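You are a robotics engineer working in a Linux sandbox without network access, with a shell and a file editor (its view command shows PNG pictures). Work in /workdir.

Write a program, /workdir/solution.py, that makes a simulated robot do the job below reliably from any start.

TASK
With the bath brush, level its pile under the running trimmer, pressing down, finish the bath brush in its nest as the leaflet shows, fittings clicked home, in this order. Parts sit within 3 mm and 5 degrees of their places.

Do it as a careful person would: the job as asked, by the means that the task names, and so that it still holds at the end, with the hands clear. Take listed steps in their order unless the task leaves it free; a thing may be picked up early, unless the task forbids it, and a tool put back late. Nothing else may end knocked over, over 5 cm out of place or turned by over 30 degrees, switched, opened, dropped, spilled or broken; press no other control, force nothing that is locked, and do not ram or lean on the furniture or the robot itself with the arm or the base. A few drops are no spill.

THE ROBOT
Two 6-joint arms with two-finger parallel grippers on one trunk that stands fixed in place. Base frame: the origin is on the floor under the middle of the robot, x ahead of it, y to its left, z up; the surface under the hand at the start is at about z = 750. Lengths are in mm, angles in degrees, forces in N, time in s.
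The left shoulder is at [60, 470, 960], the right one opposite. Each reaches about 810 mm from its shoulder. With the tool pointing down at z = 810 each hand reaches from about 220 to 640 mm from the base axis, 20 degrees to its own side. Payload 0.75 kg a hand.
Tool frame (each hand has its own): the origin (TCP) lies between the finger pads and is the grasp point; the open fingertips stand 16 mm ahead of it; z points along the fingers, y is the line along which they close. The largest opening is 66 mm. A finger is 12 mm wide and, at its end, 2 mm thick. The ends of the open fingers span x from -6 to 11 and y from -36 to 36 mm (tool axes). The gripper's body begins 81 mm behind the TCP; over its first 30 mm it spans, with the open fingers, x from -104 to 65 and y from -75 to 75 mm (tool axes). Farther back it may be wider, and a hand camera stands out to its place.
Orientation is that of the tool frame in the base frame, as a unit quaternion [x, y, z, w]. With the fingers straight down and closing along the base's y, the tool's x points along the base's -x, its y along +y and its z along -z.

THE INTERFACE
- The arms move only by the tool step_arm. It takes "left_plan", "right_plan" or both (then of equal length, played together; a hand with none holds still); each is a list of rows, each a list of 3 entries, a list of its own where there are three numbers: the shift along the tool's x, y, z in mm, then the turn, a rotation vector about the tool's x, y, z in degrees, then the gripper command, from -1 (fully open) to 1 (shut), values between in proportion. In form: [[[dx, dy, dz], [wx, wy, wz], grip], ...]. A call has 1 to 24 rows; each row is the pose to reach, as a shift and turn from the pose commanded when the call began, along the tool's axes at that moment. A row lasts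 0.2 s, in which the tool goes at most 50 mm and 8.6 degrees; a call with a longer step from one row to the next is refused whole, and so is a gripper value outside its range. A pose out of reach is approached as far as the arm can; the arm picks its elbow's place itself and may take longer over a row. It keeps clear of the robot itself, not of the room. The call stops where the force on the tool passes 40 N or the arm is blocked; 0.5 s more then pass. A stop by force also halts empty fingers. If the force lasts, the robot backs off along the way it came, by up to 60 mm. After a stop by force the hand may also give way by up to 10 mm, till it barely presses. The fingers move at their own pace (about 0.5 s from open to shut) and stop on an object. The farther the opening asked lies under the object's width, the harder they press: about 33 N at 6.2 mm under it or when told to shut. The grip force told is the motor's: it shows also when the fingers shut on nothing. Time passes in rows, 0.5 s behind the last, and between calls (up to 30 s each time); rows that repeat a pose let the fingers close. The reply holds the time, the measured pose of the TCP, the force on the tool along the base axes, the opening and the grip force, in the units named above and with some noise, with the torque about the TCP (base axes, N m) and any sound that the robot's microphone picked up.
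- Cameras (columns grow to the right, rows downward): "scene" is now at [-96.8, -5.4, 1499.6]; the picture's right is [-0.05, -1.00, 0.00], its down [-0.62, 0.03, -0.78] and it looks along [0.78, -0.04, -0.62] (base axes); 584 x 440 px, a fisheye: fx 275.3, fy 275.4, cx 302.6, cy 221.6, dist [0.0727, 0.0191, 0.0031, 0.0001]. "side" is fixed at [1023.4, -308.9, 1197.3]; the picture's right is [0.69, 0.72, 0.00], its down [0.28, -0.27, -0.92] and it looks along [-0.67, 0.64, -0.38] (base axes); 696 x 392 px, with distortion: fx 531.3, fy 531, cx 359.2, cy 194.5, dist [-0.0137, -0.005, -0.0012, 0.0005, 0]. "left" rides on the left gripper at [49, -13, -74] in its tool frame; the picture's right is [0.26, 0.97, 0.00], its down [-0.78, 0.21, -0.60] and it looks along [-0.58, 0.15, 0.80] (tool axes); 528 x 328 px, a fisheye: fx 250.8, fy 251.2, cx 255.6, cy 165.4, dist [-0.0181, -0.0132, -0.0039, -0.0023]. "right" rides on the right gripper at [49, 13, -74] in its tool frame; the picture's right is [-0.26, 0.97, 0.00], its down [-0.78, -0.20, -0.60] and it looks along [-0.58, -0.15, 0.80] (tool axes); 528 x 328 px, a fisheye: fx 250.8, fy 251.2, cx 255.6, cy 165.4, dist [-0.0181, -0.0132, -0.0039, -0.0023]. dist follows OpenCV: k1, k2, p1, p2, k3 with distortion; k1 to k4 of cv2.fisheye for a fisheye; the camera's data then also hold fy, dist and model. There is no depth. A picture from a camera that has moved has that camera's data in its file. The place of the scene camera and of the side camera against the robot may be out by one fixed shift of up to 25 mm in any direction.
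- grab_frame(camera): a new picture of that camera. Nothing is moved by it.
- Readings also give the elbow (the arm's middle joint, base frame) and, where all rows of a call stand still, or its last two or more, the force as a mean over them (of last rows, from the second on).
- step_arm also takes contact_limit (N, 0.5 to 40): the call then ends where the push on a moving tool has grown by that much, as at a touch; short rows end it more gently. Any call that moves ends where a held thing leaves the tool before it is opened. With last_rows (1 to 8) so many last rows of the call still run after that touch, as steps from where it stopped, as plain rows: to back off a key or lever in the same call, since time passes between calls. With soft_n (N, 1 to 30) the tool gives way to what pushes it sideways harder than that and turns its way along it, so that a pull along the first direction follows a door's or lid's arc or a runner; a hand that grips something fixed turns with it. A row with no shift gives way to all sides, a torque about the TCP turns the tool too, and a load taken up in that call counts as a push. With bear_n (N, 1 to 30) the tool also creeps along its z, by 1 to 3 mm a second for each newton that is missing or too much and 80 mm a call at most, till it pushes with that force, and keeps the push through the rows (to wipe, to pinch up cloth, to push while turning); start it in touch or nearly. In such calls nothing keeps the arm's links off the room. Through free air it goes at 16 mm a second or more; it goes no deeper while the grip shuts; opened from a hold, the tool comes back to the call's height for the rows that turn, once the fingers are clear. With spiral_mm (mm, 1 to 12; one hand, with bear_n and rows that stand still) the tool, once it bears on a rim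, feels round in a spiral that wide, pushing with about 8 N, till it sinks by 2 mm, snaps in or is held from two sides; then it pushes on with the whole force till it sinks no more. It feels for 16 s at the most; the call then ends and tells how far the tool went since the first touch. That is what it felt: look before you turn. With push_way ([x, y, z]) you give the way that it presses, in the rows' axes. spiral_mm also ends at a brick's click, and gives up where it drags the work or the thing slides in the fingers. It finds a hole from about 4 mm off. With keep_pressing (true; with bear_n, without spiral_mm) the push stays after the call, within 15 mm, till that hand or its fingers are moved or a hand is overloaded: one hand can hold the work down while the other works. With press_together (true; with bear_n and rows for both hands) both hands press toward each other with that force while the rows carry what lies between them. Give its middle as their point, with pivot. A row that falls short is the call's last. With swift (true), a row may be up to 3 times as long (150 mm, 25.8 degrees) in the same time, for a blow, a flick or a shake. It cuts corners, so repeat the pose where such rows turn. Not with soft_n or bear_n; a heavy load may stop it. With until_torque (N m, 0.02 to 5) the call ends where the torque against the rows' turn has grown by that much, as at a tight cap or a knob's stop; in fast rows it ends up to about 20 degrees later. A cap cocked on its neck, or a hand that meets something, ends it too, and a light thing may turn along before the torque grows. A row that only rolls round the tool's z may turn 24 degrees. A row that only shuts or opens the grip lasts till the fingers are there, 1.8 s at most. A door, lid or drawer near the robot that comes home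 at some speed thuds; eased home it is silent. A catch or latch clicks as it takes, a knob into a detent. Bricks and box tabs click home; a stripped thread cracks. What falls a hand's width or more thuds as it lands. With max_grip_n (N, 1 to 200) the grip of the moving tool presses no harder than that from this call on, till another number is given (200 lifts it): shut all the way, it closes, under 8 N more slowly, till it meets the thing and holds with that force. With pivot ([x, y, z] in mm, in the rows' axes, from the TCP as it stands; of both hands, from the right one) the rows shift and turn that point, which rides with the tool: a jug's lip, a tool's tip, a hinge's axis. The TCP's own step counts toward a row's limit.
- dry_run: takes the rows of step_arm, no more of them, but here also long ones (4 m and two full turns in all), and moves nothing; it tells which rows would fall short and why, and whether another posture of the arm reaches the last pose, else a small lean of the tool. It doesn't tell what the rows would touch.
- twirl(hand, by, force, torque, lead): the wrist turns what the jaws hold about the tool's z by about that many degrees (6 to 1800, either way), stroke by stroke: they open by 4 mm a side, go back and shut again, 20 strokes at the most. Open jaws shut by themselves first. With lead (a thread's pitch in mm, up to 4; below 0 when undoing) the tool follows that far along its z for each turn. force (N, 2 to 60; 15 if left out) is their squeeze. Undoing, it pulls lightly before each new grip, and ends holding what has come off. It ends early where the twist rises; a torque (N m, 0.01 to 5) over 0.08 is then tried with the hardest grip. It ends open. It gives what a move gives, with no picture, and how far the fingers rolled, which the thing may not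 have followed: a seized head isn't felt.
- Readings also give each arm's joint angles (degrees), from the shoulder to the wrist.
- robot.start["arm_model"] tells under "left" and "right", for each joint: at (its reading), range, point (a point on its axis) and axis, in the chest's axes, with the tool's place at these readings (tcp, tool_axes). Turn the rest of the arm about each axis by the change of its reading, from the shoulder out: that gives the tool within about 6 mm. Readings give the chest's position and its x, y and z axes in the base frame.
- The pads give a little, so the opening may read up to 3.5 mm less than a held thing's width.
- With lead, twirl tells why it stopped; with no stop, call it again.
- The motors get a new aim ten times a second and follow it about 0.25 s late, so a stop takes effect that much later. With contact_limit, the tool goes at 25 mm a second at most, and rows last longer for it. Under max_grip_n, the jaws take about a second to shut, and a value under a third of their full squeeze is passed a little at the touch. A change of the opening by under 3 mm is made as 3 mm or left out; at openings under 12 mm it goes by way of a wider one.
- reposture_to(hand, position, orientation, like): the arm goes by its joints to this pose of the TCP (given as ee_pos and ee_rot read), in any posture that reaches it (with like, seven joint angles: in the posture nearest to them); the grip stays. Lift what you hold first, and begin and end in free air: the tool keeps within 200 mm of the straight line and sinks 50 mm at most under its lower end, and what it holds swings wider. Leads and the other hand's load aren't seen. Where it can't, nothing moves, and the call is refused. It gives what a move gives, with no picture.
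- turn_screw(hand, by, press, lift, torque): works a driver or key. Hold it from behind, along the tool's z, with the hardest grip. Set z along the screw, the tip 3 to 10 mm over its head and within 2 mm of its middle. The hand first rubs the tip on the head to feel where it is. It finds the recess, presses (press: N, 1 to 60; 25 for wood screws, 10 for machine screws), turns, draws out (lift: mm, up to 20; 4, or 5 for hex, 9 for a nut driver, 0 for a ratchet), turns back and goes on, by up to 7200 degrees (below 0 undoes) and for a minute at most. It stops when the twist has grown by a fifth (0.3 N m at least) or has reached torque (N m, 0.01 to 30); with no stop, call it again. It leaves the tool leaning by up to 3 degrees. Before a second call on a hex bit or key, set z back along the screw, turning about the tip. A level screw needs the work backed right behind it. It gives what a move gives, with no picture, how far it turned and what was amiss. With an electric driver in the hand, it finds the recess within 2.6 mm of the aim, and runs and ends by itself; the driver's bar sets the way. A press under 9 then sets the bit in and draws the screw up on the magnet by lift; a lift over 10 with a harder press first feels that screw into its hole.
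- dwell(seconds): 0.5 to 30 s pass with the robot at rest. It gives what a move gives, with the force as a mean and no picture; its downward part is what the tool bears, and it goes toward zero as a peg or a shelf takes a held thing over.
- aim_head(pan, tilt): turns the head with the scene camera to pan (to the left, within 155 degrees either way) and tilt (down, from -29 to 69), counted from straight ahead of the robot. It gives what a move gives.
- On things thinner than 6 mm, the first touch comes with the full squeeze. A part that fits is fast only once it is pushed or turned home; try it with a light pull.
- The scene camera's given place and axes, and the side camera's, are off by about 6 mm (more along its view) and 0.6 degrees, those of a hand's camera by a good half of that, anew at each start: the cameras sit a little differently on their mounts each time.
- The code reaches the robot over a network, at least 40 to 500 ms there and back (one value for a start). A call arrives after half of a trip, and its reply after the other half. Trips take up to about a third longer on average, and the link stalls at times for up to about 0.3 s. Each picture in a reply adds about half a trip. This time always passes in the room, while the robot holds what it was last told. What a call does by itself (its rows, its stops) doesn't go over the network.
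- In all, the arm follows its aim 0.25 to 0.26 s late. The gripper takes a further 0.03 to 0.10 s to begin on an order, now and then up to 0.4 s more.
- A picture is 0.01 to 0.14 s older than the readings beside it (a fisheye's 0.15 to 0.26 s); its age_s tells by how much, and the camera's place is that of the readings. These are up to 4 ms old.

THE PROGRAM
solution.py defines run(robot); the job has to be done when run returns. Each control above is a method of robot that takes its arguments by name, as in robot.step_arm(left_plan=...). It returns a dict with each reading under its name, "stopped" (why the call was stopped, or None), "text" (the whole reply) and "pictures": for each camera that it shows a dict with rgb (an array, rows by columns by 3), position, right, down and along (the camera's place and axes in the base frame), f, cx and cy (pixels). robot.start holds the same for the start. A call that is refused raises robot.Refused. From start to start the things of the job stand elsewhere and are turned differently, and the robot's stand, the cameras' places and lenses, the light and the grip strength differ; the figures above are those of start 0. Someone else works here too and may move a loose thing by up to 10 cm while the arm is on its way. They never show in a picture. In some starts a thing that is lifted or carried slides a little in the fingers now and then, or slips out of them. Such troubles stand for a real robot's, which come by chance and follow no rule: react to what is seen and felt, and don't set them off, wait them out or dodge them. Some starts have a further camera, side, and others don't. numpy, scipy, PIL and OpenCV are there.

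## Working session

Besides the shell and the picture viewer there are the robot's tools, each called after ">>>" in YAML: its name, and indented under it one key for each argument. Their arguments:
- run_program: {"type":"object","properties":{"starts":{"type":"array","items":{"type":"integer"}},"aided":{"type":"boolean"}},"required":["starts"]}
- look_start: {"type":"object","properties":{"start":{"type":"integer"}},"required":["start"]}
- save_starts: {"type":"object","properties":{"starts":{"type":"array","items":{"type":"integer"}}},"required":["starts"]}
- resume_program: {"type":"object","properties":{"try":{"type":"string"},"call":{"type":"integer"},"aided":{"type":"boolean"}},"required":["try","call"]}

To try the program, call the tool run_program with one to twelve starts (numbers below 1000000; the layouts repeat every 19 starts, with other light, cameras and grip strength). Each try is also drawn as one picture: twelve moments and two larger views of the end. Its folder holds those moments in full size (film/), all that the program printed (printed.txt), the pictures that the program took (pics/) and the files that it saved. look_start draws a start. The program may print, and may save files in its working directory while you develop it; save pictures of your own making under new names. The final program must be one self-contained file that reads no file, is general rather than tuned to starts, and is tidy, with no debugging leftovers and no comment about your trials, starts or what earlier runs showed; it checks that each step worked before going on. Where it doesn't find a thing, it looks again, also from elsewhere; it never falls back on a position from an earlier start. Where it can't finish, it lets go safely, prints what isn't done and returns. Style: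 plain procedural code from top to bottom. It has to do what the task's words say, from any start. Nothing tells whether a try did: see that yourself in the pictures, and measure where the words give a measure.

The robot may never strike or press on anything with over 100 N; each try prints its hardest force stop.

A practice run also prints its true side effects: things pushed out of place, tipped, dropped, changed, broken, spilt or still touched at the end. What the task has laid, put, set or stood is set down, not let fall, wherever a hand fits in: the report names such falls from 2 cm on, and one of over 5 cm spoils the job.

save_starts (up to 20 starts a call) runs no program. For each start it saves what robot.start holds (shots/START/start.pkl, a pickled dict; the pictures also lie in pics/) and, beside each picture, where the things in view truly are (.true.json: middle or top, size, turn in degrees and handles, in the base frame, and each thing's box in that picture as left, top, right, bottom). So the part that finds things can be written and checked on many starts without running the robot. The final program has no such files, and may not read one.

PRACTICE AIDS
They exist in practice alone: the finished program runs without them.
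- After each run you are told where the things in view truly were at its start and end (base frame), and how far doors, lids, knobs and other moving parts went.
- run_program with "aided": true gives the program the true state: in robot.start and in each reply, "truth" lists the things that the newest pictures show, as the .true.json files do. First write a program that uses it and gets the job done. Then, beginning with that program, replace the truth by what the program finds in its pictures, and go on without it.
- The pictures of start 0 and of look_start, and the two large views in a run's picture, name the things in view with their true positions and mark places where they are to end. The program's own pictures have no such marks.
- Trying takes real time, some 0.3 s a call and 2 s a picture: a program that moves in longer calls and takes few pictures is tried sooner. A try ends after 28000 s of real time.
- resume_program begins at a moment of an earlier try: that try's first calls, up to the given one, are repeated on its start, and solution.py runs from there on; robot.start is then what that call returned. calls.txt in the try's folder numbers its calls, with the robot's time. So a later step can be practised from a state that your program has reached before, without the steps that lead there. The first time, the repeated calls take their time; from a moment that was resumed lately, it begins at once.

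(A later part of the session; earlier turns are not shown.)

```bash
cd /workdir; ls; wc -l src/*.py; cat src/p5_job.py
```

```text
b1.py
b2.py
b3.py
b4.py
bs.py
build.py
bundle.py
cr.py
crop.py
e1.py
ed.py
ends.sh
fake.py
fake_extra.py
fakeall.sh
fk.sh
fr.py
fr2.py
fr3.py
fr4.py
geo.py
grid.py
hd.py
ins.py
keep
kin.py
kk.py
lab.py
last.sh
lib0.py
lib1.py
lr.sh
lt.py
mk6.py
mm.py
mont.py
off1.py
off2.py
off3.py
off4.py
off5.py
pc.py
pics
pile.py
piles.py
plt.py
pr.sh
pu.py
pv.py
rp.py
rs.py
runs
s2.py
s3.py
s4.py
setup_lay.py
sg.py
shots
side.py
sl.sh
solution.py
src
src_old
src_v1
src_v2
src_v3
src_v4
src_v5
src_v6
st.py
st2.py
st3.py
start0
sw.py
t1.py
t2.py
t3.py
tb.py
tb2.py
tc.py
trb.py
trk.py
v
vis.py
w2.py
w3.py
w4.py
wad.py
wad2.py
wad3.py
wd.py
x1.py
x10.py
x11.py
x12.py
x13.py
x2.py
x3.py
x4.py
x5.py
x6.py
x7.py
x8.py
x9.py
xa.py
xd.py
xe.py
xf.py
xq.py
xr.py
xt.py
y1.py
y2.py
yh.py
zoom.py
  111 src/dev.py
  211 src/p1_shapes.py
  322 src/p2_see.py
  315 src/p3_move.py
   81 src/p4_start.py
  617 src/p5_job.py
  162 src/p6_run.py
 1819 total
# ---------------------------------------------------------------- taking and setting down

# Where a part is held, how far up the fingers, how wide it is there, by which step the hand
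# may be turned round it, and by which turn it looks the same again.
GRASP = {'brush': ((78, 0, 10), 5, 34, 180, 360), 'grip': ((0, 0, 8), 3.5, 24, 180, 180),
         'rivet': ((0, 0, 25.3), 3, 11.5, 15, 15), 'pad': ((0, 0, 15.7), 3, 19.5, 15, 15),
         'eyelet': ((0, 0, 19.9), 3, 18, 15, 15), 'loop': ((0, 0, 25.5), 5, 4.5, 180, 180)}
HOPELESS = 400  # a grasp that costs more is not tried


def across(name):
    return GRASP[kind(name)][2]


def grasp_pose(point, bite, yaw, tilt):
    return flat(*point, yaw) @ turn('Y', 180 - tilt) @ up(bite)


def hindrance(h, T, opening, faces):
    """How far each of many poses is out of reach or cramped, and its joint angles."""
    q, balls = joints_for(h, T), hand_balls(h, opening)
    balls[:, 3] += np.clip(-0.15 * balls[:, 2] - 2, -2, 12)
    return 10 * shortfall(h, q, T) + 10 * np.maximum(-clearance(h, q, balls, faces), 0), q


def awkwardness(h, T, opening, faces):
    """How badly each of many poses suits fine work, and its joint angles."""
    cost, q = hindrance(h, T, opening, faces)
    straight = np.maximum(60 - q[:, 2], 0) ** 2 + np.maximum(35 - q[:, 4], 0) ** 2
    return cost + 180 - lean(T) + straight / 15 + abs(q[:, 3]) / 3 + abs(q[:, 5]) / 30, q


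def choose(name, goal):
    """The best grasp for both taking and putting: its cost, its hand, and it as seen from the part and the goal."""
    point, bite, _, step, alike = GRASP[kind(name)]
    yaw, tilt = grid(range(0, 360, step), range(-40, 57, 8))
    G, faces, options = grasp_pose(point, bite, yaw, tilt), obstacles(name), []
    for h in HANDS:
        (a, qa), (b, qb) = (awkwardness(h, T @ G, across(name) + 16, faces) for T in (world(name), goal))
        cost = 0.6 * a[:, None] + b + 0.08 * abs(qa[:, None] - qb).max(2) + 0.04 * abs(qa - S['q'][h]).max(1)[:, None]
        # Only a tilted hand's camera sees a fitting's foot.
        cost += 3 * np.maximum((20 if name == 'pad' else 8) - tilt, 0) * (name in FITTINGS)
        cost[(tilt[:, None] != tilt) | ((yaw[:, None] - yaw) % alike != 0)] = np.inf
        i, j = np.unravel_index(cost.argmin(), cost.shape)
        options.append((cost[i, j], h, G[i], G[j]))
    return min(options, key=lambda option: option[0])


def viewpoint(h, target, headings, slopes, distances):
    """The easiest pose from which a hand's camera looks past its fingers at a point, and its cost."""
    way, slope, distance, roll = grid(headings, slopes, distances, range(0, 360, 15))
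    T = frame(target) @ turn('ZYZ', way, 90 + slope, roll) @ up(-distance) @ turn('X', -15) @ inv(local(h + ' camera'))
    q, balls = joints_for(h, T), hand_balls(h, 66)
    cost = 10 * shortfall(h, q, T) + lacking(35 - clearance(h, q, balls, obstacles()), (50 - q[:, 2]) / 3)
    cost += abs(q[:, 3]) / 5 + abs(q[:, 5]) / 20 + distance / 5
    return cost.min(), T[cost.argmin()]


def look(h, *rough):
    return fit(picture(h), rough=rough)


def loosen(name, by):
    """Allow for a part having slid or, in the fingers, pivoted."""
    if holder(name) in HANDS:
        by = min(by, 6) if name in FITTINGS else by
        swing = min(by, 5) * (5 if GRASP[kind(name)][3] < 180 else 1.5)
        doubt(name, (0.7 * by, 0.15 * by, 0.5 * by, swing / 2, swing, 0.5 * by), axes=inv(local(name)) @ up(-3))
    else:
        stands = name in FITTINGS and lean(world(name)) < 20
        doubt(name, min(by, 1.5 if stands else by) * np.array([0.7, 0.7, 0.05, 0.05, 0.05, 0.4]))


def spot(h, name, *rough):
    """Make sure that a part is where it is believed to be, or close by. Tells how well each thing shows."""
    before, views = belief(), []
    for wider in (0, 4, 13):
        restore(before)
        loosen(name, wider)
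        doubt(h, min(wider, 6) * np.array([0.6, 0.6, 0.6, 0.1, 0.1, 0.1]))
        shares = look(h, *((holder(name), name) if wider else rough))
        views.append((shares[name] - wider / 80, shares, belief()))
        if views[-1][0] > (0.5 if name == 'brush' else 0.35):
            break
    share, shares, best = max(views, key=lambda view: view[0])
    restore(best if share > 0.2 else before)
    if share <= 0.2:
        raise Trouble(f'the {name} is not where it was')
    return shares


def in_fingers(h, name):
    return -3.8 < width(h) - across(name) < 2


def watch(h, *rough, shaken=1.0):
    """Make sure that the hand still holds its part, and see how it lies in the fingers."""
    name = held(h)
    if not in_fingers(h, name):
        raise Trouble(f'the {name} has left the fingers')
    loosen(name, shaken)
    return spot(h, name, *rough, *[name] * (shaken >= 1))


def take(h, name, G, as_held=None, above=45):
    """Grasp a part at G. One that looks the same when turned counts as grasped at as_held."""
    for _ in range(3):
        S['grip'][h] = 1 - (across(name) + 22) / 33
        travel(h, up(above) @ world(name) @ G)
        spot(h, name, holder(name))
        drive(h, line(h, up(4) @ world(name) @ G), 0.5, learn=0.15)
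        spot(h, name)
        settle(h, world(name) @ G, 2 if name == 'brush' else 1.3)
        T = between(h, name) @ G
        jaws(h, 0)
        if in_fingers(h, name):
            T = flat(y=-T[1, 3]) @ T @ inv(G if as_held is None else as_held)
            S['taken from'][name] = holder(name), between(holder(name), h) @ T
            place(name, h, T, (0.3, 0.3, 0.3, 0.5, 0.5, 1))
            return watch(h)
        jaws(h, across(name) + 22)
        lift(h, 25)
        doubt(name, (2, 2, 2, 1, 1, 2))
    raise Trouble(f'the {name} cannot be grasped')


def fetch(name, goal):
    """Take a part so that it can be put at a goal. Tells which hand has it."""
    if holder(name) not in HANDS:
        if name == 'brush' and choose(name, goal)[0] > HOPELESS:
            to_board()
        cost, h, G, as_held = choose(name, goal)
        if cost > HOPELESS:
            raise Trouble(f'the {name} is out of reach')
        rest(HANDS[h == 'left'])
        take(h, name, G, as_held)
    return holder(name)


def over(h, parent, seat, by):
    """The pose of the hand that brings its part so far over a seat."""
    return up(by) @ world(parent) @ seat @ inv(local(held(h)))


def offset(name, parent, seat):
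    return gap(inv(seat) @ between(parent, name))


def carry(h, parent, seat, by):
    """Bring the held part that high over a seat, and make sure of the brush if the seat is on it."""
    lift(h, 22)
    watch(h)
    travel(h, over(h, parent, seat, by), 0.6)
    for unsure in (0, 4, 8):
        doubt(h, unsure * np.array([1, 1, 1, 0.15, 0.15, 0.15]))
        shares = watch(h, 'trimmer' if parent == 'trimmer' else 'board')
        if not rides_on(parent, 'brush') or shares['brush'] > 0.45 - unsure / 60:
            return
    raise Trouble('the brush is not where it was')


def aim(h, parent, seat, by, within):
    """Bring the held part by eye to that height over its seat."""
    for _ in range(2):
        if not drive(h, line(h, over(h, parent, seat, by)), 0.3, learn=0.15):
            raise Trouble(f'the {held(h)} was stopped on its way')
        watch(h, shaken=0.5)
        if norm(offset(held(h), parent, up(by) @ seat) * (1, 1, 0.4, 0.2, 0.2, 0.3)) < within:
            break


def lies_flat(name, parent, level=0):
    T = between(parent, name)
    place(name, parent, flat(*T[:2, 3], level, heading(T[:, 0])), (1.5, 1.5, 0.2, 0.2, 0.2, 1))


def let_go(h, parent):
    """Open the fingers and lift them off."""
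    name = held(h)
    if name == 'brush':
        lies_flat(name, parent)
    else:
        place(name, parent, between(parent, name), (1, 1, 1, 1.5, 1.5, 1.5))
    jaws(h, across(name) + 16)
    lift(h, 25)
    spot(h, name, name)


def as_taken(h):
    """The hand in the axes of its part, but tilted as when it took it."""
    return frame(between(held(h), h)[:3, 3], inv(S['nodes'][held(h)]['T'])[:3, :3])


def set_down(h, parent, seat, force):
    """Lay the brush down flat, even where it has drooped in the fingers."""
    drive(h, line(h, world(parent) @ seat @ as_taken(h)), 0.1, (0, 0, -force))
    watch(h, shaken=3)


# ---------------------------------------------------------------- levelling the pile

# Tracks of the brush's head on the trimmer's table, where the drum lies along x = 0: from the edge
# up to the drum, from there half way under it, and right through. They sweep the offcuts aside and
# pass the guide post behind the drum. The later ones ask less reach of the arm.
TRACKS = [([(-159, -37), (-96, -36), (-76, -20)], [(-60, -14), (-25, -6), (13, -4)], [(-50, -11), (5, -10), (43, -22)]),
          ([(-113, 50), (-107, 40), (-108, -2), (-76, -9)], [(-25, -4), (13, 6)], [(5, 4), (20, 17), (31, 35), (42, 46)]),
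          ([(-125, 28), (-100, 15), (-76, 5)], [(-25, 8), (12, 17)], [(5, 8), (22, 28), (40, 55)])]
HALF_WAY, THROUGH = 5, 35  # from these x on, the middle of the pile and all of it have been under the drum
SQUARELY, ANYHOW = [21], [17, 20, 23, 26, 40]  # slants to the feed; the drum snatches at an uncut pile fed askew
LEVELLED = 41  # a levelled pile stands lower than this
DIP = 3  # the hand tips forward by this much to keep the head down
TABLE_SIDES = solid(None, TABLE + (0, 0, 500), TABLE - (0, 0, 500))['planes']


def outward(parent, x, y, skew=0):
    """Poses of the brush on the board or the trimmer's table, with its handle to the left shoulder."""
    back = between(parent, 'left shoulder')[:, 3]
    return flat(x, y, 0, heading((back[0] - x, back[1] - y)) + skew)


def stations(start, points, slant, step):
    """Poses of the brush about a step apart along a track, at that slant or less."""
    points = np.vstack([start[:2, 3], points])
    done = np.r_[0, np.cumsum(norm(np.diff(points, axis=0), axis=1))]
    at = np.linspace(0, done[-1], int(done[-1] / step) + 2)
    x, y = (np.interp(at, done, values) for values in points.T)
    yaw = np.maximum(heading(outward('trimmer', x, y)[..., 0].T), 180 - slant)
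    return flat(x, y, 0, yaw + (heading(start[:, 0]) % 360 - yaw) * np.maximum(1 - at / 30, 0))


def backing(T):
    """How far a pose (trimmer's axes) lies inside the edge of its table."""
    return -(TABLE_SIDES @ T[:, 3]).max()


def turning_place(G):
    """The cost of the best place on the board for the left hand to hold the brush at G, and that place."""
    x, y, skew = grid(np.arange(-180, 181, 10.0), np.arange(-72, 73, 9.0), range(-30, 31, 10))
    seats = outward('board', x, y, skew)
    body = np.array([[0, 0, 4, 42]] + [[along, 0, 4, 18] for along in range(50, 190, 15)])
    room = room_round(world('board') @ seats, body, obstacles('brush', BOARD_Z + 4))
    overhang = (abs(seats @ (90, 0, 0, 1))[:, :2] - (229, 109)).max(1)
    cost = lacking(22 - room, overhang + 10) + abs(y) / 20
    for above in (0, 45):
        cramped, q = hindrance('left', up(above) @ world('board') @ seats @ G, 56, obstacles('brush'))
        cost += cramped + lacking(q[:, 2] - 135, 70 - q[:, 2], 3 * (abs(q[:, 3]) - 62)) / 20 + abs(q[:, 3]) / 10
    return cost.min(), seats[cost.argmin()]


def carrying_grasp(seat):
    """A grasp from behind that is within reach at a seat on the trimmer's table, and its turning place."""
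    options = []
    # The flatter the hand, the nearer its camera comes to the end of the handle.
    for tilt, least in ((30, 112), (38, 112), (46, 112), (53, 116), (60, 130)):
        grasps = grasp_pose((np.arange(least, 141, 2), 0, 6.5), 0, 180, tilt)
        elbow = joints_for('left', up(20) @ world('trimmer') @ seat @ grasps)[:, 2]
        effort = 2 * grasps[:, 0, 3] + 2 * lacking(46 - elbow) + tilt / 2
        cost, turned = turning_place(grasps[effort.argmin()])
        options.append((cost + effort.min(), grasps[effort.argmin()], turned))
    return min(options, key=lambda option: option[0])[1:]


def sliding_grasp(start, points, slants):
    """The cost of the best grasp and slant for a track, and these two.

    The hand has to pass the trimmer's column, and its camera, which hangs low, the table.
    """
    balls, options = hand_balls('left', across('brush')), []
    low, tall = obstacles('brush', TRIMMER_Z - 80), obstacles('brush', TRIMMER_Z + 12)
    for slant, along, tilt in zip(*grid(slants, (160, 175, 190), range(46, 89, 3))):
        G = grasp_pose((along, 0, 11), 0, 180, tilt)
        T = world('trimmer') @ stations(start, points, slant, 10) @ G
        T[1:] = T[1:] @ turn('Y', DIP + 1)
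        q = joints_for('left', T)
        hand = hand_at('left', q)
        cost = 20 * shortfall('left', q, T) + lacking(
            11 - room_round(hand, balls, tall), 11 - clearance('left', q, balls[:1], tall),
            (14 - room_round(hand, balls[-1:], low)) / 1.2, 1.3 * (5 - room_round(hand, balls, low)),
            (50 - q[:, 2]) / 5, (36 - q[:, 2]) / 2, (abs(q[:, 3]) - 35) / 4)
        options.append((cost.max() + cost.mean() + (along + np.ptp(q[:, 3])) / 3 + tilt / 4, G, slant))
    return min(options, key=lambda option: option[0])


def tracks():
    """The set of tracks that suits the arm, the earlier the better."""
    if 'tracks' not in S:
        costs = [sliding_grasp(outward('trimmer', *entry[-1]), last, ANYHOW)[0] for entry, _, last in TRACKS]
        S['tracks'] = TRACKS[np.argmin(np.add(costs, (0, 110, 170)))]
    return S['tracks']


def slide(a, b, G, force, speed=0.15):
    """Slide the brush from a to b, bearing down as hard as will not tip it over the edge. False if it sticks."""
    down = min(force, 70 / max(5 - min(backing(a @ G), backing(b @ G)), 1))
    way, before = (world('trimmer') @ (b - a) @ G)[:2, 3], width('left')
    # The push bends the hand up, which would lift the brush's head.
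    q = joints_for('left', world('trimmer') @ b @ G @ turn('Y', 0.25 * down))
    push = np.r_[0.18 * (down + 1.5) * way / (norm(way) + 1), -down]
    free = drive('left', q, speed, push, learn=0.3 * np.eye(6)[0])
    anchor('left')
    # The brush stays flat and pivots in the fingers.
    node = S['nodes']['brush']
    node['T'] = turn('Y', -world('brush')[2, 0] / RAD) @ node['T']
    behind = (world('left') - hand_at('left', q))[:3, 3] @ world('brush')[:3, 0]
    return free and behind < 6 and abs(width('left') - before) < 0.8


def shove(points):
    """Move the brush along a track on the trimmer's table."""
    _, G, slant = sliding_grasp(local('brush'), points, ANYHOW[-1:])
    track = stations(local('brush'), points, slant, 20)
    take('left', 'brush', G, above=25)
    for a, b in zip(track, track[1:]):
        slide(a, b, G, 0.5)
    watch('left')
    let_go('left', 'trimmer')


def stroke(points, slants):
    """Pass the head under the drum and back, pressing down. Tells how far it got."""
    _, G, slant = sliding_grasp(local('brush'), points, slants)
    track, k = stations(local('brush'), points, slant, 8), 0
    take('left', 'brush', G, above=25)
    look('right', 'left')
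    while k < len(track) - 1 and slide(track[k], track[k + 1], G @ turn('Y', DIP), 5, 0.06):
        k += 1
    look('right', 'left')
    deepest = between('trimmer', 'left')
    back = track[[*range(k, 0, -3), 0]]
    for a, b in zip(back, back[1:]):
        slide(a, b, G @ turn('Y', DIP), 5)
    watch('left', shaken=3)
    reached = (deepest @ local('brush'))[0, 3]
    let_go('left', 'trimmer')
    return reached


def pile_top():
    """How high the rear of the pile stands: seen from the side, it is brown before the green machine."""
    pic = picture('right')
    fit(pic, rough=['left'])
    head = local('brush')[:3, 3]
    facing = between('right camera', 'trimmer') @ flat(*head, heading(between('trimmer', 'right camera')[:3, 3] - head))
    aside, z = np.meshgrid(np.arange(-50, -19.0), np.arange(54, 25, -1.0))
    uv = project(pic, put(facing, np.dstack([0 * z, aside, z])))
    r, g, _ = cv2.split(cv2.blur(cv2.remap(pic['smooth'], np.float32(uv), None, cv2.INTER_LINEAR), (5, 1)))
    brown = (r - g) / (r + g + 30)
    return np.percentile(z[2 + (brown[4:] - brown[:-4]).argmax(0), 0], 92)


def to_trimmer(seat):
    """Turn the brush on the board, take it from behind and lay it on the trimmer's table."""
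    G, turned = carrying_grasp(seat)
    h = fetch('brush', world('board') @ turned)
    carry(h, 'board', turned, 14)
    set_down(h, 'board', turned, 2)
    let_go(h, 'board')
    rest('right')
    take('left', 'brush', G)
    carry('left', 'trimmer', seat @ flat(165), 22)
    for back, by in ((165, 22), (105, 18), (55, 5), (0, 2)):
        aim('left', 'trimmer', seat @ flat(back), by, 3)
    set_down('left', 'trimmer', seat, 0.5)
    let_go('left', 'trimmer')


def level_pile():
    entry, half_way, right_through = tracks()
    if holder('brush') != 'trimmer':
        to_trimmer(outward('trimmer', *entry[0]))
    S['grip']['right'] = -1.0
    pile = put(world('trimmer'), (*entry[-1], 40))
    for slope in (14, 1):
        travel('right', viewpoint('right', pile, range(50, 91, 10), [slope], range(220, 461, 30))[1])
        look('right', 'trimmer', 'left')
    if local('brush')[0, 3] < -95:
        shove(entry[1:])
    for _ in range(3):
        if S['reached'] < HALF_WAY:
            S['reached'] = stroke(half_way, SQUARELY)
    for less in (0, 2, 4, 6):
        S['reached'] = max(S['reached'], stroke(right_through, ANYHOW))
        if pile_top() < LEVELLED + less / 2 and S['reached'] > THROUGH - less:
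            return
    raise Trouble('the pile is not level')


def to_board():
    """Take the brush from behind, as far off as it may lie, and lay it on the board."""
    rest('right')
    if holder('brush') == 'trimmer' and local('brush')[0, 3] > -95:
        shove(tracks()[0][-2::-1])
    G, turned = carrying_grasp(between('trimmer', 'brush'))
    take('left', 'brush', G, above=25)
    carry('left', 'board', turned, 25)
    aim('left', 'board', turned, 14, 4)
    set_down('left', 'board', turned, 2)
    let_go('left', 'board')


# ---------------------------------------------------------------- finishing the brush

# For each part: what takes it, where its foot is when it is home, and how deep that is.
SEATS = {'brush': ('board', NEST, 7), 'grip': ('brush', flat(GRIP_X, 0, HANDLE_TOP), 2.5),
         **{f'rivet {k + 2}': ('grip', flat(k * RIVET_PITCH, 0, -11.8), 22.8) for k in (-1, 0, 1)},
         'pad': ('brush', flat(PAD_X, 0, 6.3), 11.7), 'eyelet': ('brush', flat(EYELET_X, 0, 0.7), 17.3),
         'loop': ('brush', flat(EYELET_X, 0, 9.1), 14)}

# Where a part does not go in, the aim is shifted by these steps in turn.
SHIFTS = [(0, 0)] * 3 + [(0, 1), (0, -1), (1, 0), (-1, 0), (0, 0), (0, -1.6), (0, 1.6), (-1.6, 0), (1.6, 0)]
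SWAY = np.array([(0, 1, 0), (0, -1, 0), (1, 0, 0), (-1, 0, 0)]).repeat(4, 0) * np.tile((0.5, 1, 1, 0), 4)[:, None]

# Rocking a fitting in: how far its foot is set back and has sunk, its cant, and the push aside.
ROCKING = np.vstack([np.linspace((1.5, 0, 20, 0), (0, 0.5, 20, 1.5), 4), [(0, 0.5, 20, 1.5)] * 2,
                     np.linspace((0, 0.5, 18, 1.5), (0, 1.5, 0, 1.5), 12),
                     np.linspace((0, 1.5, 0, 0.8), (0, 2.5, 0, 0), 3)])
FLAT_FOOTED = ('pad', 'eyelet')  # these stand by themselves


def unseated(name):
    """How a part is shifted and turned from its seat."""
    return offset(name, *SEATS[name][:2])


def in_hole(name, parent, seat, depth):
    off = offset(name, parent, seat)
    return norm(off[:2]) < 4 and off[2] < min(8, 0.7 * depth)


def in_nest(within):
    middle = put(inv(NEST) @ between('board', 'brush'), (77, 0, 0)) - (77, 0, 0)
    return holder('brush') == 'board' and norm(middle) < within and norm(unseated('brush')[3:]) < 3


def sideways(h, way, force):
    """A level push in that direction, kept so small that the hand could not run far with it."""
    push, q = put(turn('Z', way), (force, 0, 0)), S['q'][h]
    run_off = norm((hand_at(h, q + give(h, q, push)) - hand_at(h, q))[:3, 3])
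    return push * min(1, 5 * force / (run_off + 1e-6))


def lay_in_nest():
    if holder('brush') == 'trimmer':
        to_board()
    for within in (2, 2, 2.5):
        if in_nest(within):
            return
        near = in_nest(3.5)
        h = fetch('brush', world('board') @ NEST)
        if not near:
            carry(h, 'board', NEST, 18)
            aim(h, 'board', NEST, 10, 1.5)
        set_down(h, 'board', NEST, 1)
        let_go(h, 'board')
    if not in_nest(3):
        raise Trouble('the brush does not lie in its nest')


def lay_grip():
    """Lower the grip on to its bed and sway it till it drops in; now and then take a fresh hold."""
    parent, seat, depth = SEATS['grip']
    sway = np.vstack([0.6 * SWAY, SWAY])
    for k, shift in enumerate(SHIFTS):
        h, aimed = fetch('grip', world(parent) @ seat), seat @ flat(*shift)
        carry(h, parent, seat, 16)
        aim(h, parent, aimed, depth + 4, 1.3)
        drive(h, line(h, over(h, parent, aimed, depth + 1.5), over(h, parent, aimed, 0)), 0.06)
        rows = through(h, over(h, parent, aimed @ frame(1.5 * sway), min(unseated('grip')[2], depth) - 1))
        ways = sway @ world(parent)[:3, :3].T
        follow(h, rows, [sideways(h, heading(way), norm(way)) - (0, 0, 2) for way in ways])
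        loosen('brush', 2)
        watch(h, 'brush')
        if (abs(unseated('grip')) < (2, 2, 1.5, 4, 1.5 + 0.15 * k, 2)).all():
            return let_go(h, parent)
        if k % 3 == 1:
            let_go(h, parent)
    raise Trouble('the grip does not sink into its bed')


def drop_in(h, parent, seat, depth):
    """Bring the foot of the held fitting straight into its hole."""
    aim(h, parent, seat, depth + 5, 1.5)
    drive(h, line(h, over(h, parent, seat, depth + 2), over(h, parent, seat, depth - 4)), 0.07)


def rock_in(h, parent, seat, depth, tried):
    """Catch the hole with the lower edge of the canted fitting's foot, and rock it upright."""
    def canted(way, back, z, cant):
        mouth = flat(*put(world(parent) @ seat, (0, 0, depth)), way)
        return beside @ mouth @ flat(-back, 0, z) @ turn('Y', cant) @ inv(mouth) @ over(h, parent, seat, depth)

    ahead = heading(over(h, parent, seat, 0)[:, 0])
    # Along the camera's view the aim is least sure, so it differs from try to try.
    shift = (0, -1, 1, -0.5, 0.5)[int(tried.sum()) % 5] - 0.8 * (held(h) == 'eyelet')
    beside, ways = frame(put(turn('Z', ahead), (shift, 0, 0))), ahead + np.array([90, -90, 0, 180])
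    k = np.argmin(awkwardness(h, canted(ways, 0, 3, 20), width(h), obstacles())[0] + (0, 0, 90, 90) + 20 * tried)
    tried[k] += 1
    drive(h, line(h, canted(ways[k], 1.5, 7, 20)), 0.3, learn=0.15)
    watch(h, shaken=0.5)
    drive(h, line(h, canted(ways[k], 1.5, 2, 20), canted(ways[k], 1.5, -1, 20)), 0.05)
    touch = min(offset(held(h), parent, seat)[2] - depth, 1)
    back, sunk, cant, aside = ROCKING.T
    pushes = np.outer(aside, sideways(h, ways[k], 1)) - (0, 0, 3)
    follow(h, through(h, canted(ways[k], back, touch - sunk, cant)), pushes)


def sink(h, parent, seat, depth):
    """Lower the held fitting in its hole. Where it sticks, twist it; half way in, also ease it and try aside."""
    def height():
        return offset(held(h), parent, seat)[2]

    if parent == 'grip':
        parent, seat = 'brush', SEATS['grip'][1] @ seat
    stuck = 0
    while height() > 4 and stuck < (8 if 8 < height() < depth - 6 else 2):
        high, twist = height(), (10, 0, -10, 0) * 2 if stuck else (0, 0, 0)
        low = max(high - np.clip(depth - high + 2, 4, 6), 2)
        heights = np.linspace(high, low, len(twist) + 1)[1:]
        if stuck > 1:
            heights += (4, 4.5, 5, 4, 3, 2, 1, 0)
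        poses = over(h, parent, seat @ flat(*SHIFTS[stuck]) @ turn('Z', twist), heights)
        follow(h, through(h, poses), np.zeros((len(twist), 3)))
        if height() > high - 0.4 * (high - low):
            stuck += 1
            jostled()
            watch(h)


def stand_in(h, parent, seat, depth):
    """Stand the held fitting in a hole. Rocking the first rivet would tip the loose grip."""
    name, tried = held(h), np.zeros(4)
    carry(h, parent, seat, depth + 14)
    for k, shift in enumerate(SHIFTS):
        if {'eyelet': True, 'loop': k % 3 < 2, 'rivet 1': k % 4 == 3}.get(name, k % 2):
            rock_in(h, parent, seat, depth, tried)
        else:
            drop_in(h, parent, seat @ flat(*shift), depth)
        jostled()
        watch(h)
        off = offset(name, parent, seat)
        if norm(off[:2]) < 10 and off[2] < depth - 2:
            sink(h, parent, seat, depth)
        if in_hole(name, parent, seat, depth):
            return
        height = offset(name, parent, seat)[2]
        lift(h, depth + 14 - height)
        watch(h)
        if name == 'rivet 1' and height < depth - 8:
            raise Trouble('the holes of the grip and the brush are not in line')
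        if lean(local(name) @ as_taken(h)) > (10 if name in FLAT_FOOTED else 30):
            raise Trouble(f'the {name} has turned in the fingers')
    raise Trouble(f'the {name} does not go into its hole')


def jostled():
    loosen('brush', 1)
    doubt('grip', (0.4, 0.4, 0.3, 0.5, 0.2, 0.4))


def click_home(h):
    """Press harder and harder till the click is heard; sway the push, in case it is not straight."""
    q, down = S['q'][h], np.array([0, 0, -1])
    for pushes in (np.outer((4, 8, 12), down), np.outer((16, 20), down), 16 * down + 2.5 * SWAY, 21 * down + 4 * SWAY,
                   np.outer((24, 28, 31), down)):
        if S['clicked'] or not follow(h, [q] * len(pushes), pushes):
            break


def pressing_pose(h, name):
    """The cost of the best pose to press on a fitting with the lower corner of the shut fingers, and that pose."""
    parent, seat, _ = SEATS[name]
    yaw, tilt = grid(heading(-between(parent, h)[:, 0]) + np.arange(0, 360, 45), range(-40, 41, 4))
    top = max(unseated(name)[2] - 2, 1) + BULK[kind(name)][0]['v'][:, 2].max()
    poses = seat @ grasp_pose((0, 0, top), 0, yaw, tilt) @ flat(-np.clip(tilt / 3, -4, 4))
    cost, q = awkwardness(h, world(parent) @ poses, 0, obstacles(name))
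    cost += abs(q - S['q'][h]).max(1) / 4
    return cost.min(), poses[cost.argmin()]


def push_home(name, tried):
    """Press on a fitting that stands in its hole, with the hand that can do so most squarely."""
    parent, options = SEATS[name][0], {h: pressing_pose(h, name) for h in HANDS}
    h = min(HANDS, key=lambda h: options[h][0] + 15 * tried.count(h))
    T = options[h][1]
    tried.append(h)
    if norm(between(name, h)[:3, 3]) > 80:
        rest(HANDS[h == 'left'])
        travel(h, up(35) @ world(parent) @ T)
        spot(h, name, 'board')
    S['grip'][h] = 1.0
    drive(h, line(h, up(18) @ world(parent) @ T, up(7) @ world(parent) @ T), 0.2, learn=0.15)
    look(h)
    drive(h, line(h, up(3) @ world(parent) @ T, up(-1) @ world(parent) @ T), 0.07)
    click_home(h)
    lift(h, 25)
    jaws(h, 40)
    jostled()
    doubt(name, (0.5, 0.5, 2, 1, 1, 0))
    spot(h, name)


def fit_part(name):
    parent, seat, depth = SEATS[name]
    if not S['clicked']:
        h = fetch(name, world(parent) @ seat)
        stand_in(h, parent, seat, depth)
        if name == 'loop':
            click_home(h)
        watch(h)
        let_go(h, parent)
        tried = []
        while name != 'loop' and not S['clicked'] and len(tried) < 4:
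            push_home(name, tried)
    if not (S['clicked'] and in_hole(name, parent, seat, depth)):
        raise Trouble(f'the {name} has not clicked home')
```

```bash
cd /workdir; cat src/p6_run.py; cat build.py
```

```text
# ---------------------------------------------------------------- after a mishap

# The ways in which a fallen part can lie: how high its foot is, and how far it has tipped.
FALLEN = {'grip': [(0, 0)], 'rivet': [(2.7, 82.6)], 'pad': [(3.1, 62), (9.7, 90), (0, 0)],
          'eyelet': [(5.2, 78), (0, 0)], 'loop': [(2.9, 78.5), (9, 102)]}


def lay_aside(h):
    """Bring the held part down where it came from. Tells on what."""
    name = held(h)
    parent, seat = S['taken from'][name]
    if name in FITTINGS:
        parent, seat = 'board', flat(*LAID_OUT[name], 0, heading(between('board', name)[:, 0]))
    if name in FLAT_FOOTED:
        seat = flat(0, -27, TRAY_TOP) @ seat
    if abs(offset(name, parent, seat)[2]) > 5:
        with suppress(Trouble):
            if name in FITTINGS and name not in FLAT_FOOTED:
                stand_in(h, parent, seat, TRAY_TOP)
            else:
                carry(h, parent, seat, 25)
        if norm(offset(name, parent, seat)[:2]) > 10:
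            travel(h, over(h, parent, seat, 25), 0.6)
        drive(h, line(h, over(h, parent, seat, 0)), 0.1)
    return parent


def put_back(h):
    """Leave a held part in its hole, or else where it came from, or else low down where it is."""
    name, parent = held(h), None
    if name != 'brush' and in_hole(name, *SEATS[name]):
        parent = SEATS[name][0]
    elif in_fingers(h, name):
        with suppress(Trouble):
            parent = lay_aside(h)
    if parent:
        place(name, parent, between(parent, name), (2, 2, 1, 1, 1, 2))
    else:
        parent, below = floor(put(world(name), GRASP[kind(name)][0]))
        if in_fingers(h, name):
            with suppress(Trouble):
                lift(h, min(30 - offset(name, parent, below)[2], 0))
        lies_flat(name, parent, below[2, 3])
    jaws(h, across(name) + 16)


def withdraw():
    for h in HANDS:
        if held(h):
            put_back(h)
        if abs(S['q'][h] - REST).max() > 5:
            lift(h, 25)
            rest(h)


def floor(point):
    """What a part dropped at a point would lie on, and the pose of that spot in its axes."""
    T = inv(world('trimmer')) @ frame(point)
    if T[2, 3] > -20 and backing(T) > 0:
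        return 'trimmer', flat(*T[:2, 3])
    x, y, _ = put(inv(world('board')), point)
    on_board, on_tray = abs(x) < 229 and abs(y) < 109, 75 < x < 215 and -5 < y < 90
    return 'board', flat(x, y, TRAY_TOP * on_tray if on_board else BENCH_Z - BOARD_Z)


def view(name, point):
    """A picture of a place, by the hand that gets there best, with all but the named part laid on it."""
    distances = (320, 380) if name == 'brush' else (200, 280)
    options = {h: viewpoint(h, point, range(0, 360, 30), (35, 50, 65), distances) for h in HANDS}
    h = min(HANDS, key=lambda h: options[h][0])
    rest(HANDS[h == 'left'])
    S['grip'][h] = -1.0
    travel(h, options[h][1])
    pic = picture(h)
    fit(pic, [other for other in S['shown'] if not rides_on(other, name)], [floor(point)[0]])
    return pic


def lies_at(name, parent, T):
    """Look whether a part lies at about this pose, and take over how it lies."""
    T = world(parent) @ T
    pic = view(name, put(T, GRASP[kind(name)][0]))
    if name != 'brush':
        return seek(pic, name, [T] * 2, (5, 5, 1.5, 1, 1, 3), 0.6, parent) > 0.45
    # The handle looks much the same end for end.
    if seek(pic, name, [T, T @ flat(2 * GRIP_X, yaw=180)] * 3, (12, 12, 6, 6, 6, 3), 1, parent) < 0.55:
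        return False
    if lean(local(name)) < 3 and abs(put(local(name), (78, 0, 0))[2]) < 6:
        lies_flat(name, parent)
    return True


def lies_near(name, point):
    """Look whether a part lies anyhow near a point, and make sure of it with a second look."""
    parent, middle = floor(point)
    below = world(parent) @ middle
    pic = view(name, below[:3, 3])
    if name == 'brush':
        guesses = [T for T in brushes(pic, below[2, 3]) if norm(T[:, 3] - below[:, 3]) < 350]
        return (seek(pic, name, guesses * 2, (20, 20, 4, 10, 10, 6), 0.85, parent, 2000) > 0.55
                and lies_at(name, parent, local(name)))
    guesses = [below @ flat(0, 0, z, yaw) @ turn('X', tipped)
               for z, tipped in FALLEN[kind(name)] for yaw in range(0, 360, 30)]
    if seek(pic, name, guesses, (45, 45, 0.1, 0.1, 0.1, 12), 0.75, parent, 2000) < 0.45:
        return False
    step = floor(world(name)[:3, 3])[1][2, 3] - middle[2, 3]
    return lies_at(name, parent, up(step) @ local(name))


def find(name):
    """Look for a part where it is believed to be, below there, where else it belongs, and all round."""
    last = put(world(name), GRASP[kind(name)][0])
    around = np.vstack([put(world('board'), ring(90, 0, n=2)), last + ring(130, 0, n=5)])
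    if not (lies_at(name, holder(name), local(name)) or lies_near(name, last)
            or lies_at(name, *S['taken from'][name]) or lies_at(name, *SEATS[name][:2])
            or any(lies_near(name, point) for point in around)):
        raise Trouble(f'the {name} is nowhere to be seen')


def recover(name):
    """Free the hands, find a part again, and lay anew what lies loose under its seat."""
    withdraw()
    find('brush')
    if name != 'brush':
        find(name)
        lay_in_nest()
    if name == FITTINGS[0] and not in_hole(name, *SEATS[name]):
        find('grip')
        lay_grip()


def attempt(name, step, *given):
    """Do a step, and start it over after a mishap."""
    S['clicked'] = False
    for mishaps in range(7):
        try:
            still_held = name != 'brush' and holder(name) in HANDS and in_fingers(holder(name), name)
            if mishaps > (1 if still_held else 0):
                recover(name)
            return step(*given)
        except (Trouble, S['robot'].Refused) as trouble:
            print(f'Mishap: {trouble}')
    raise Trouble('too many mishaps')


def run(robot):
    steps = [('level the pile', 'brush', level_pile), ('lay the brush in its nest', 'brush', lay_in_nest),
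             ('lay the grip in its bed', 'grip', lay_grip)]
    steps += [(f'click the {name} home', name, fit_part, name) for name in FITTINGS]
    steps += [('leave the brush straight in its nest', 'brush', lay_in_nest)]
    try:
        wake(robot)
        survey()
        while steps:
            attempt(*steps[0][1:])
            steps.pop(0)
    except (Trouble, robot.Refused) as trouble:
        print(f'Stopped: {trouble}. Not done:', '; '.join(step[0] for step in steps))
    try:
        withdraw()
    except (Trouble, robot.Refused) as trouble:
        print(f'The hands are not clear: {trouble}')
"""build.py [final | trial.py | -] [try call]"""
import sys,glob,pickle,base64
a=sys.argv[1:]
s=''.join(open(f).read() for f in sorted(glob.glob('/workdir/src/p[0-9]*.py')))
if a[:1]==['final']: s=s.rstrip()+'\n'
else:
    s+='\n'+open('/workdir/src/dev.py').read()
    if a and a[0]!='-': s+=open(a[0]).read()
    if len(a)>2: s+=f"\nCALL={a[2]}\nSTATE={base64.b64encode(pickle.load(open(f'/workdir/runs/{a[1]}/dev.pkl','rb'))['states'][int(a[2])])!r}\n"
compile(s,'solution.py','exec'); open('/workdir/solution.py','w').write(s)
```

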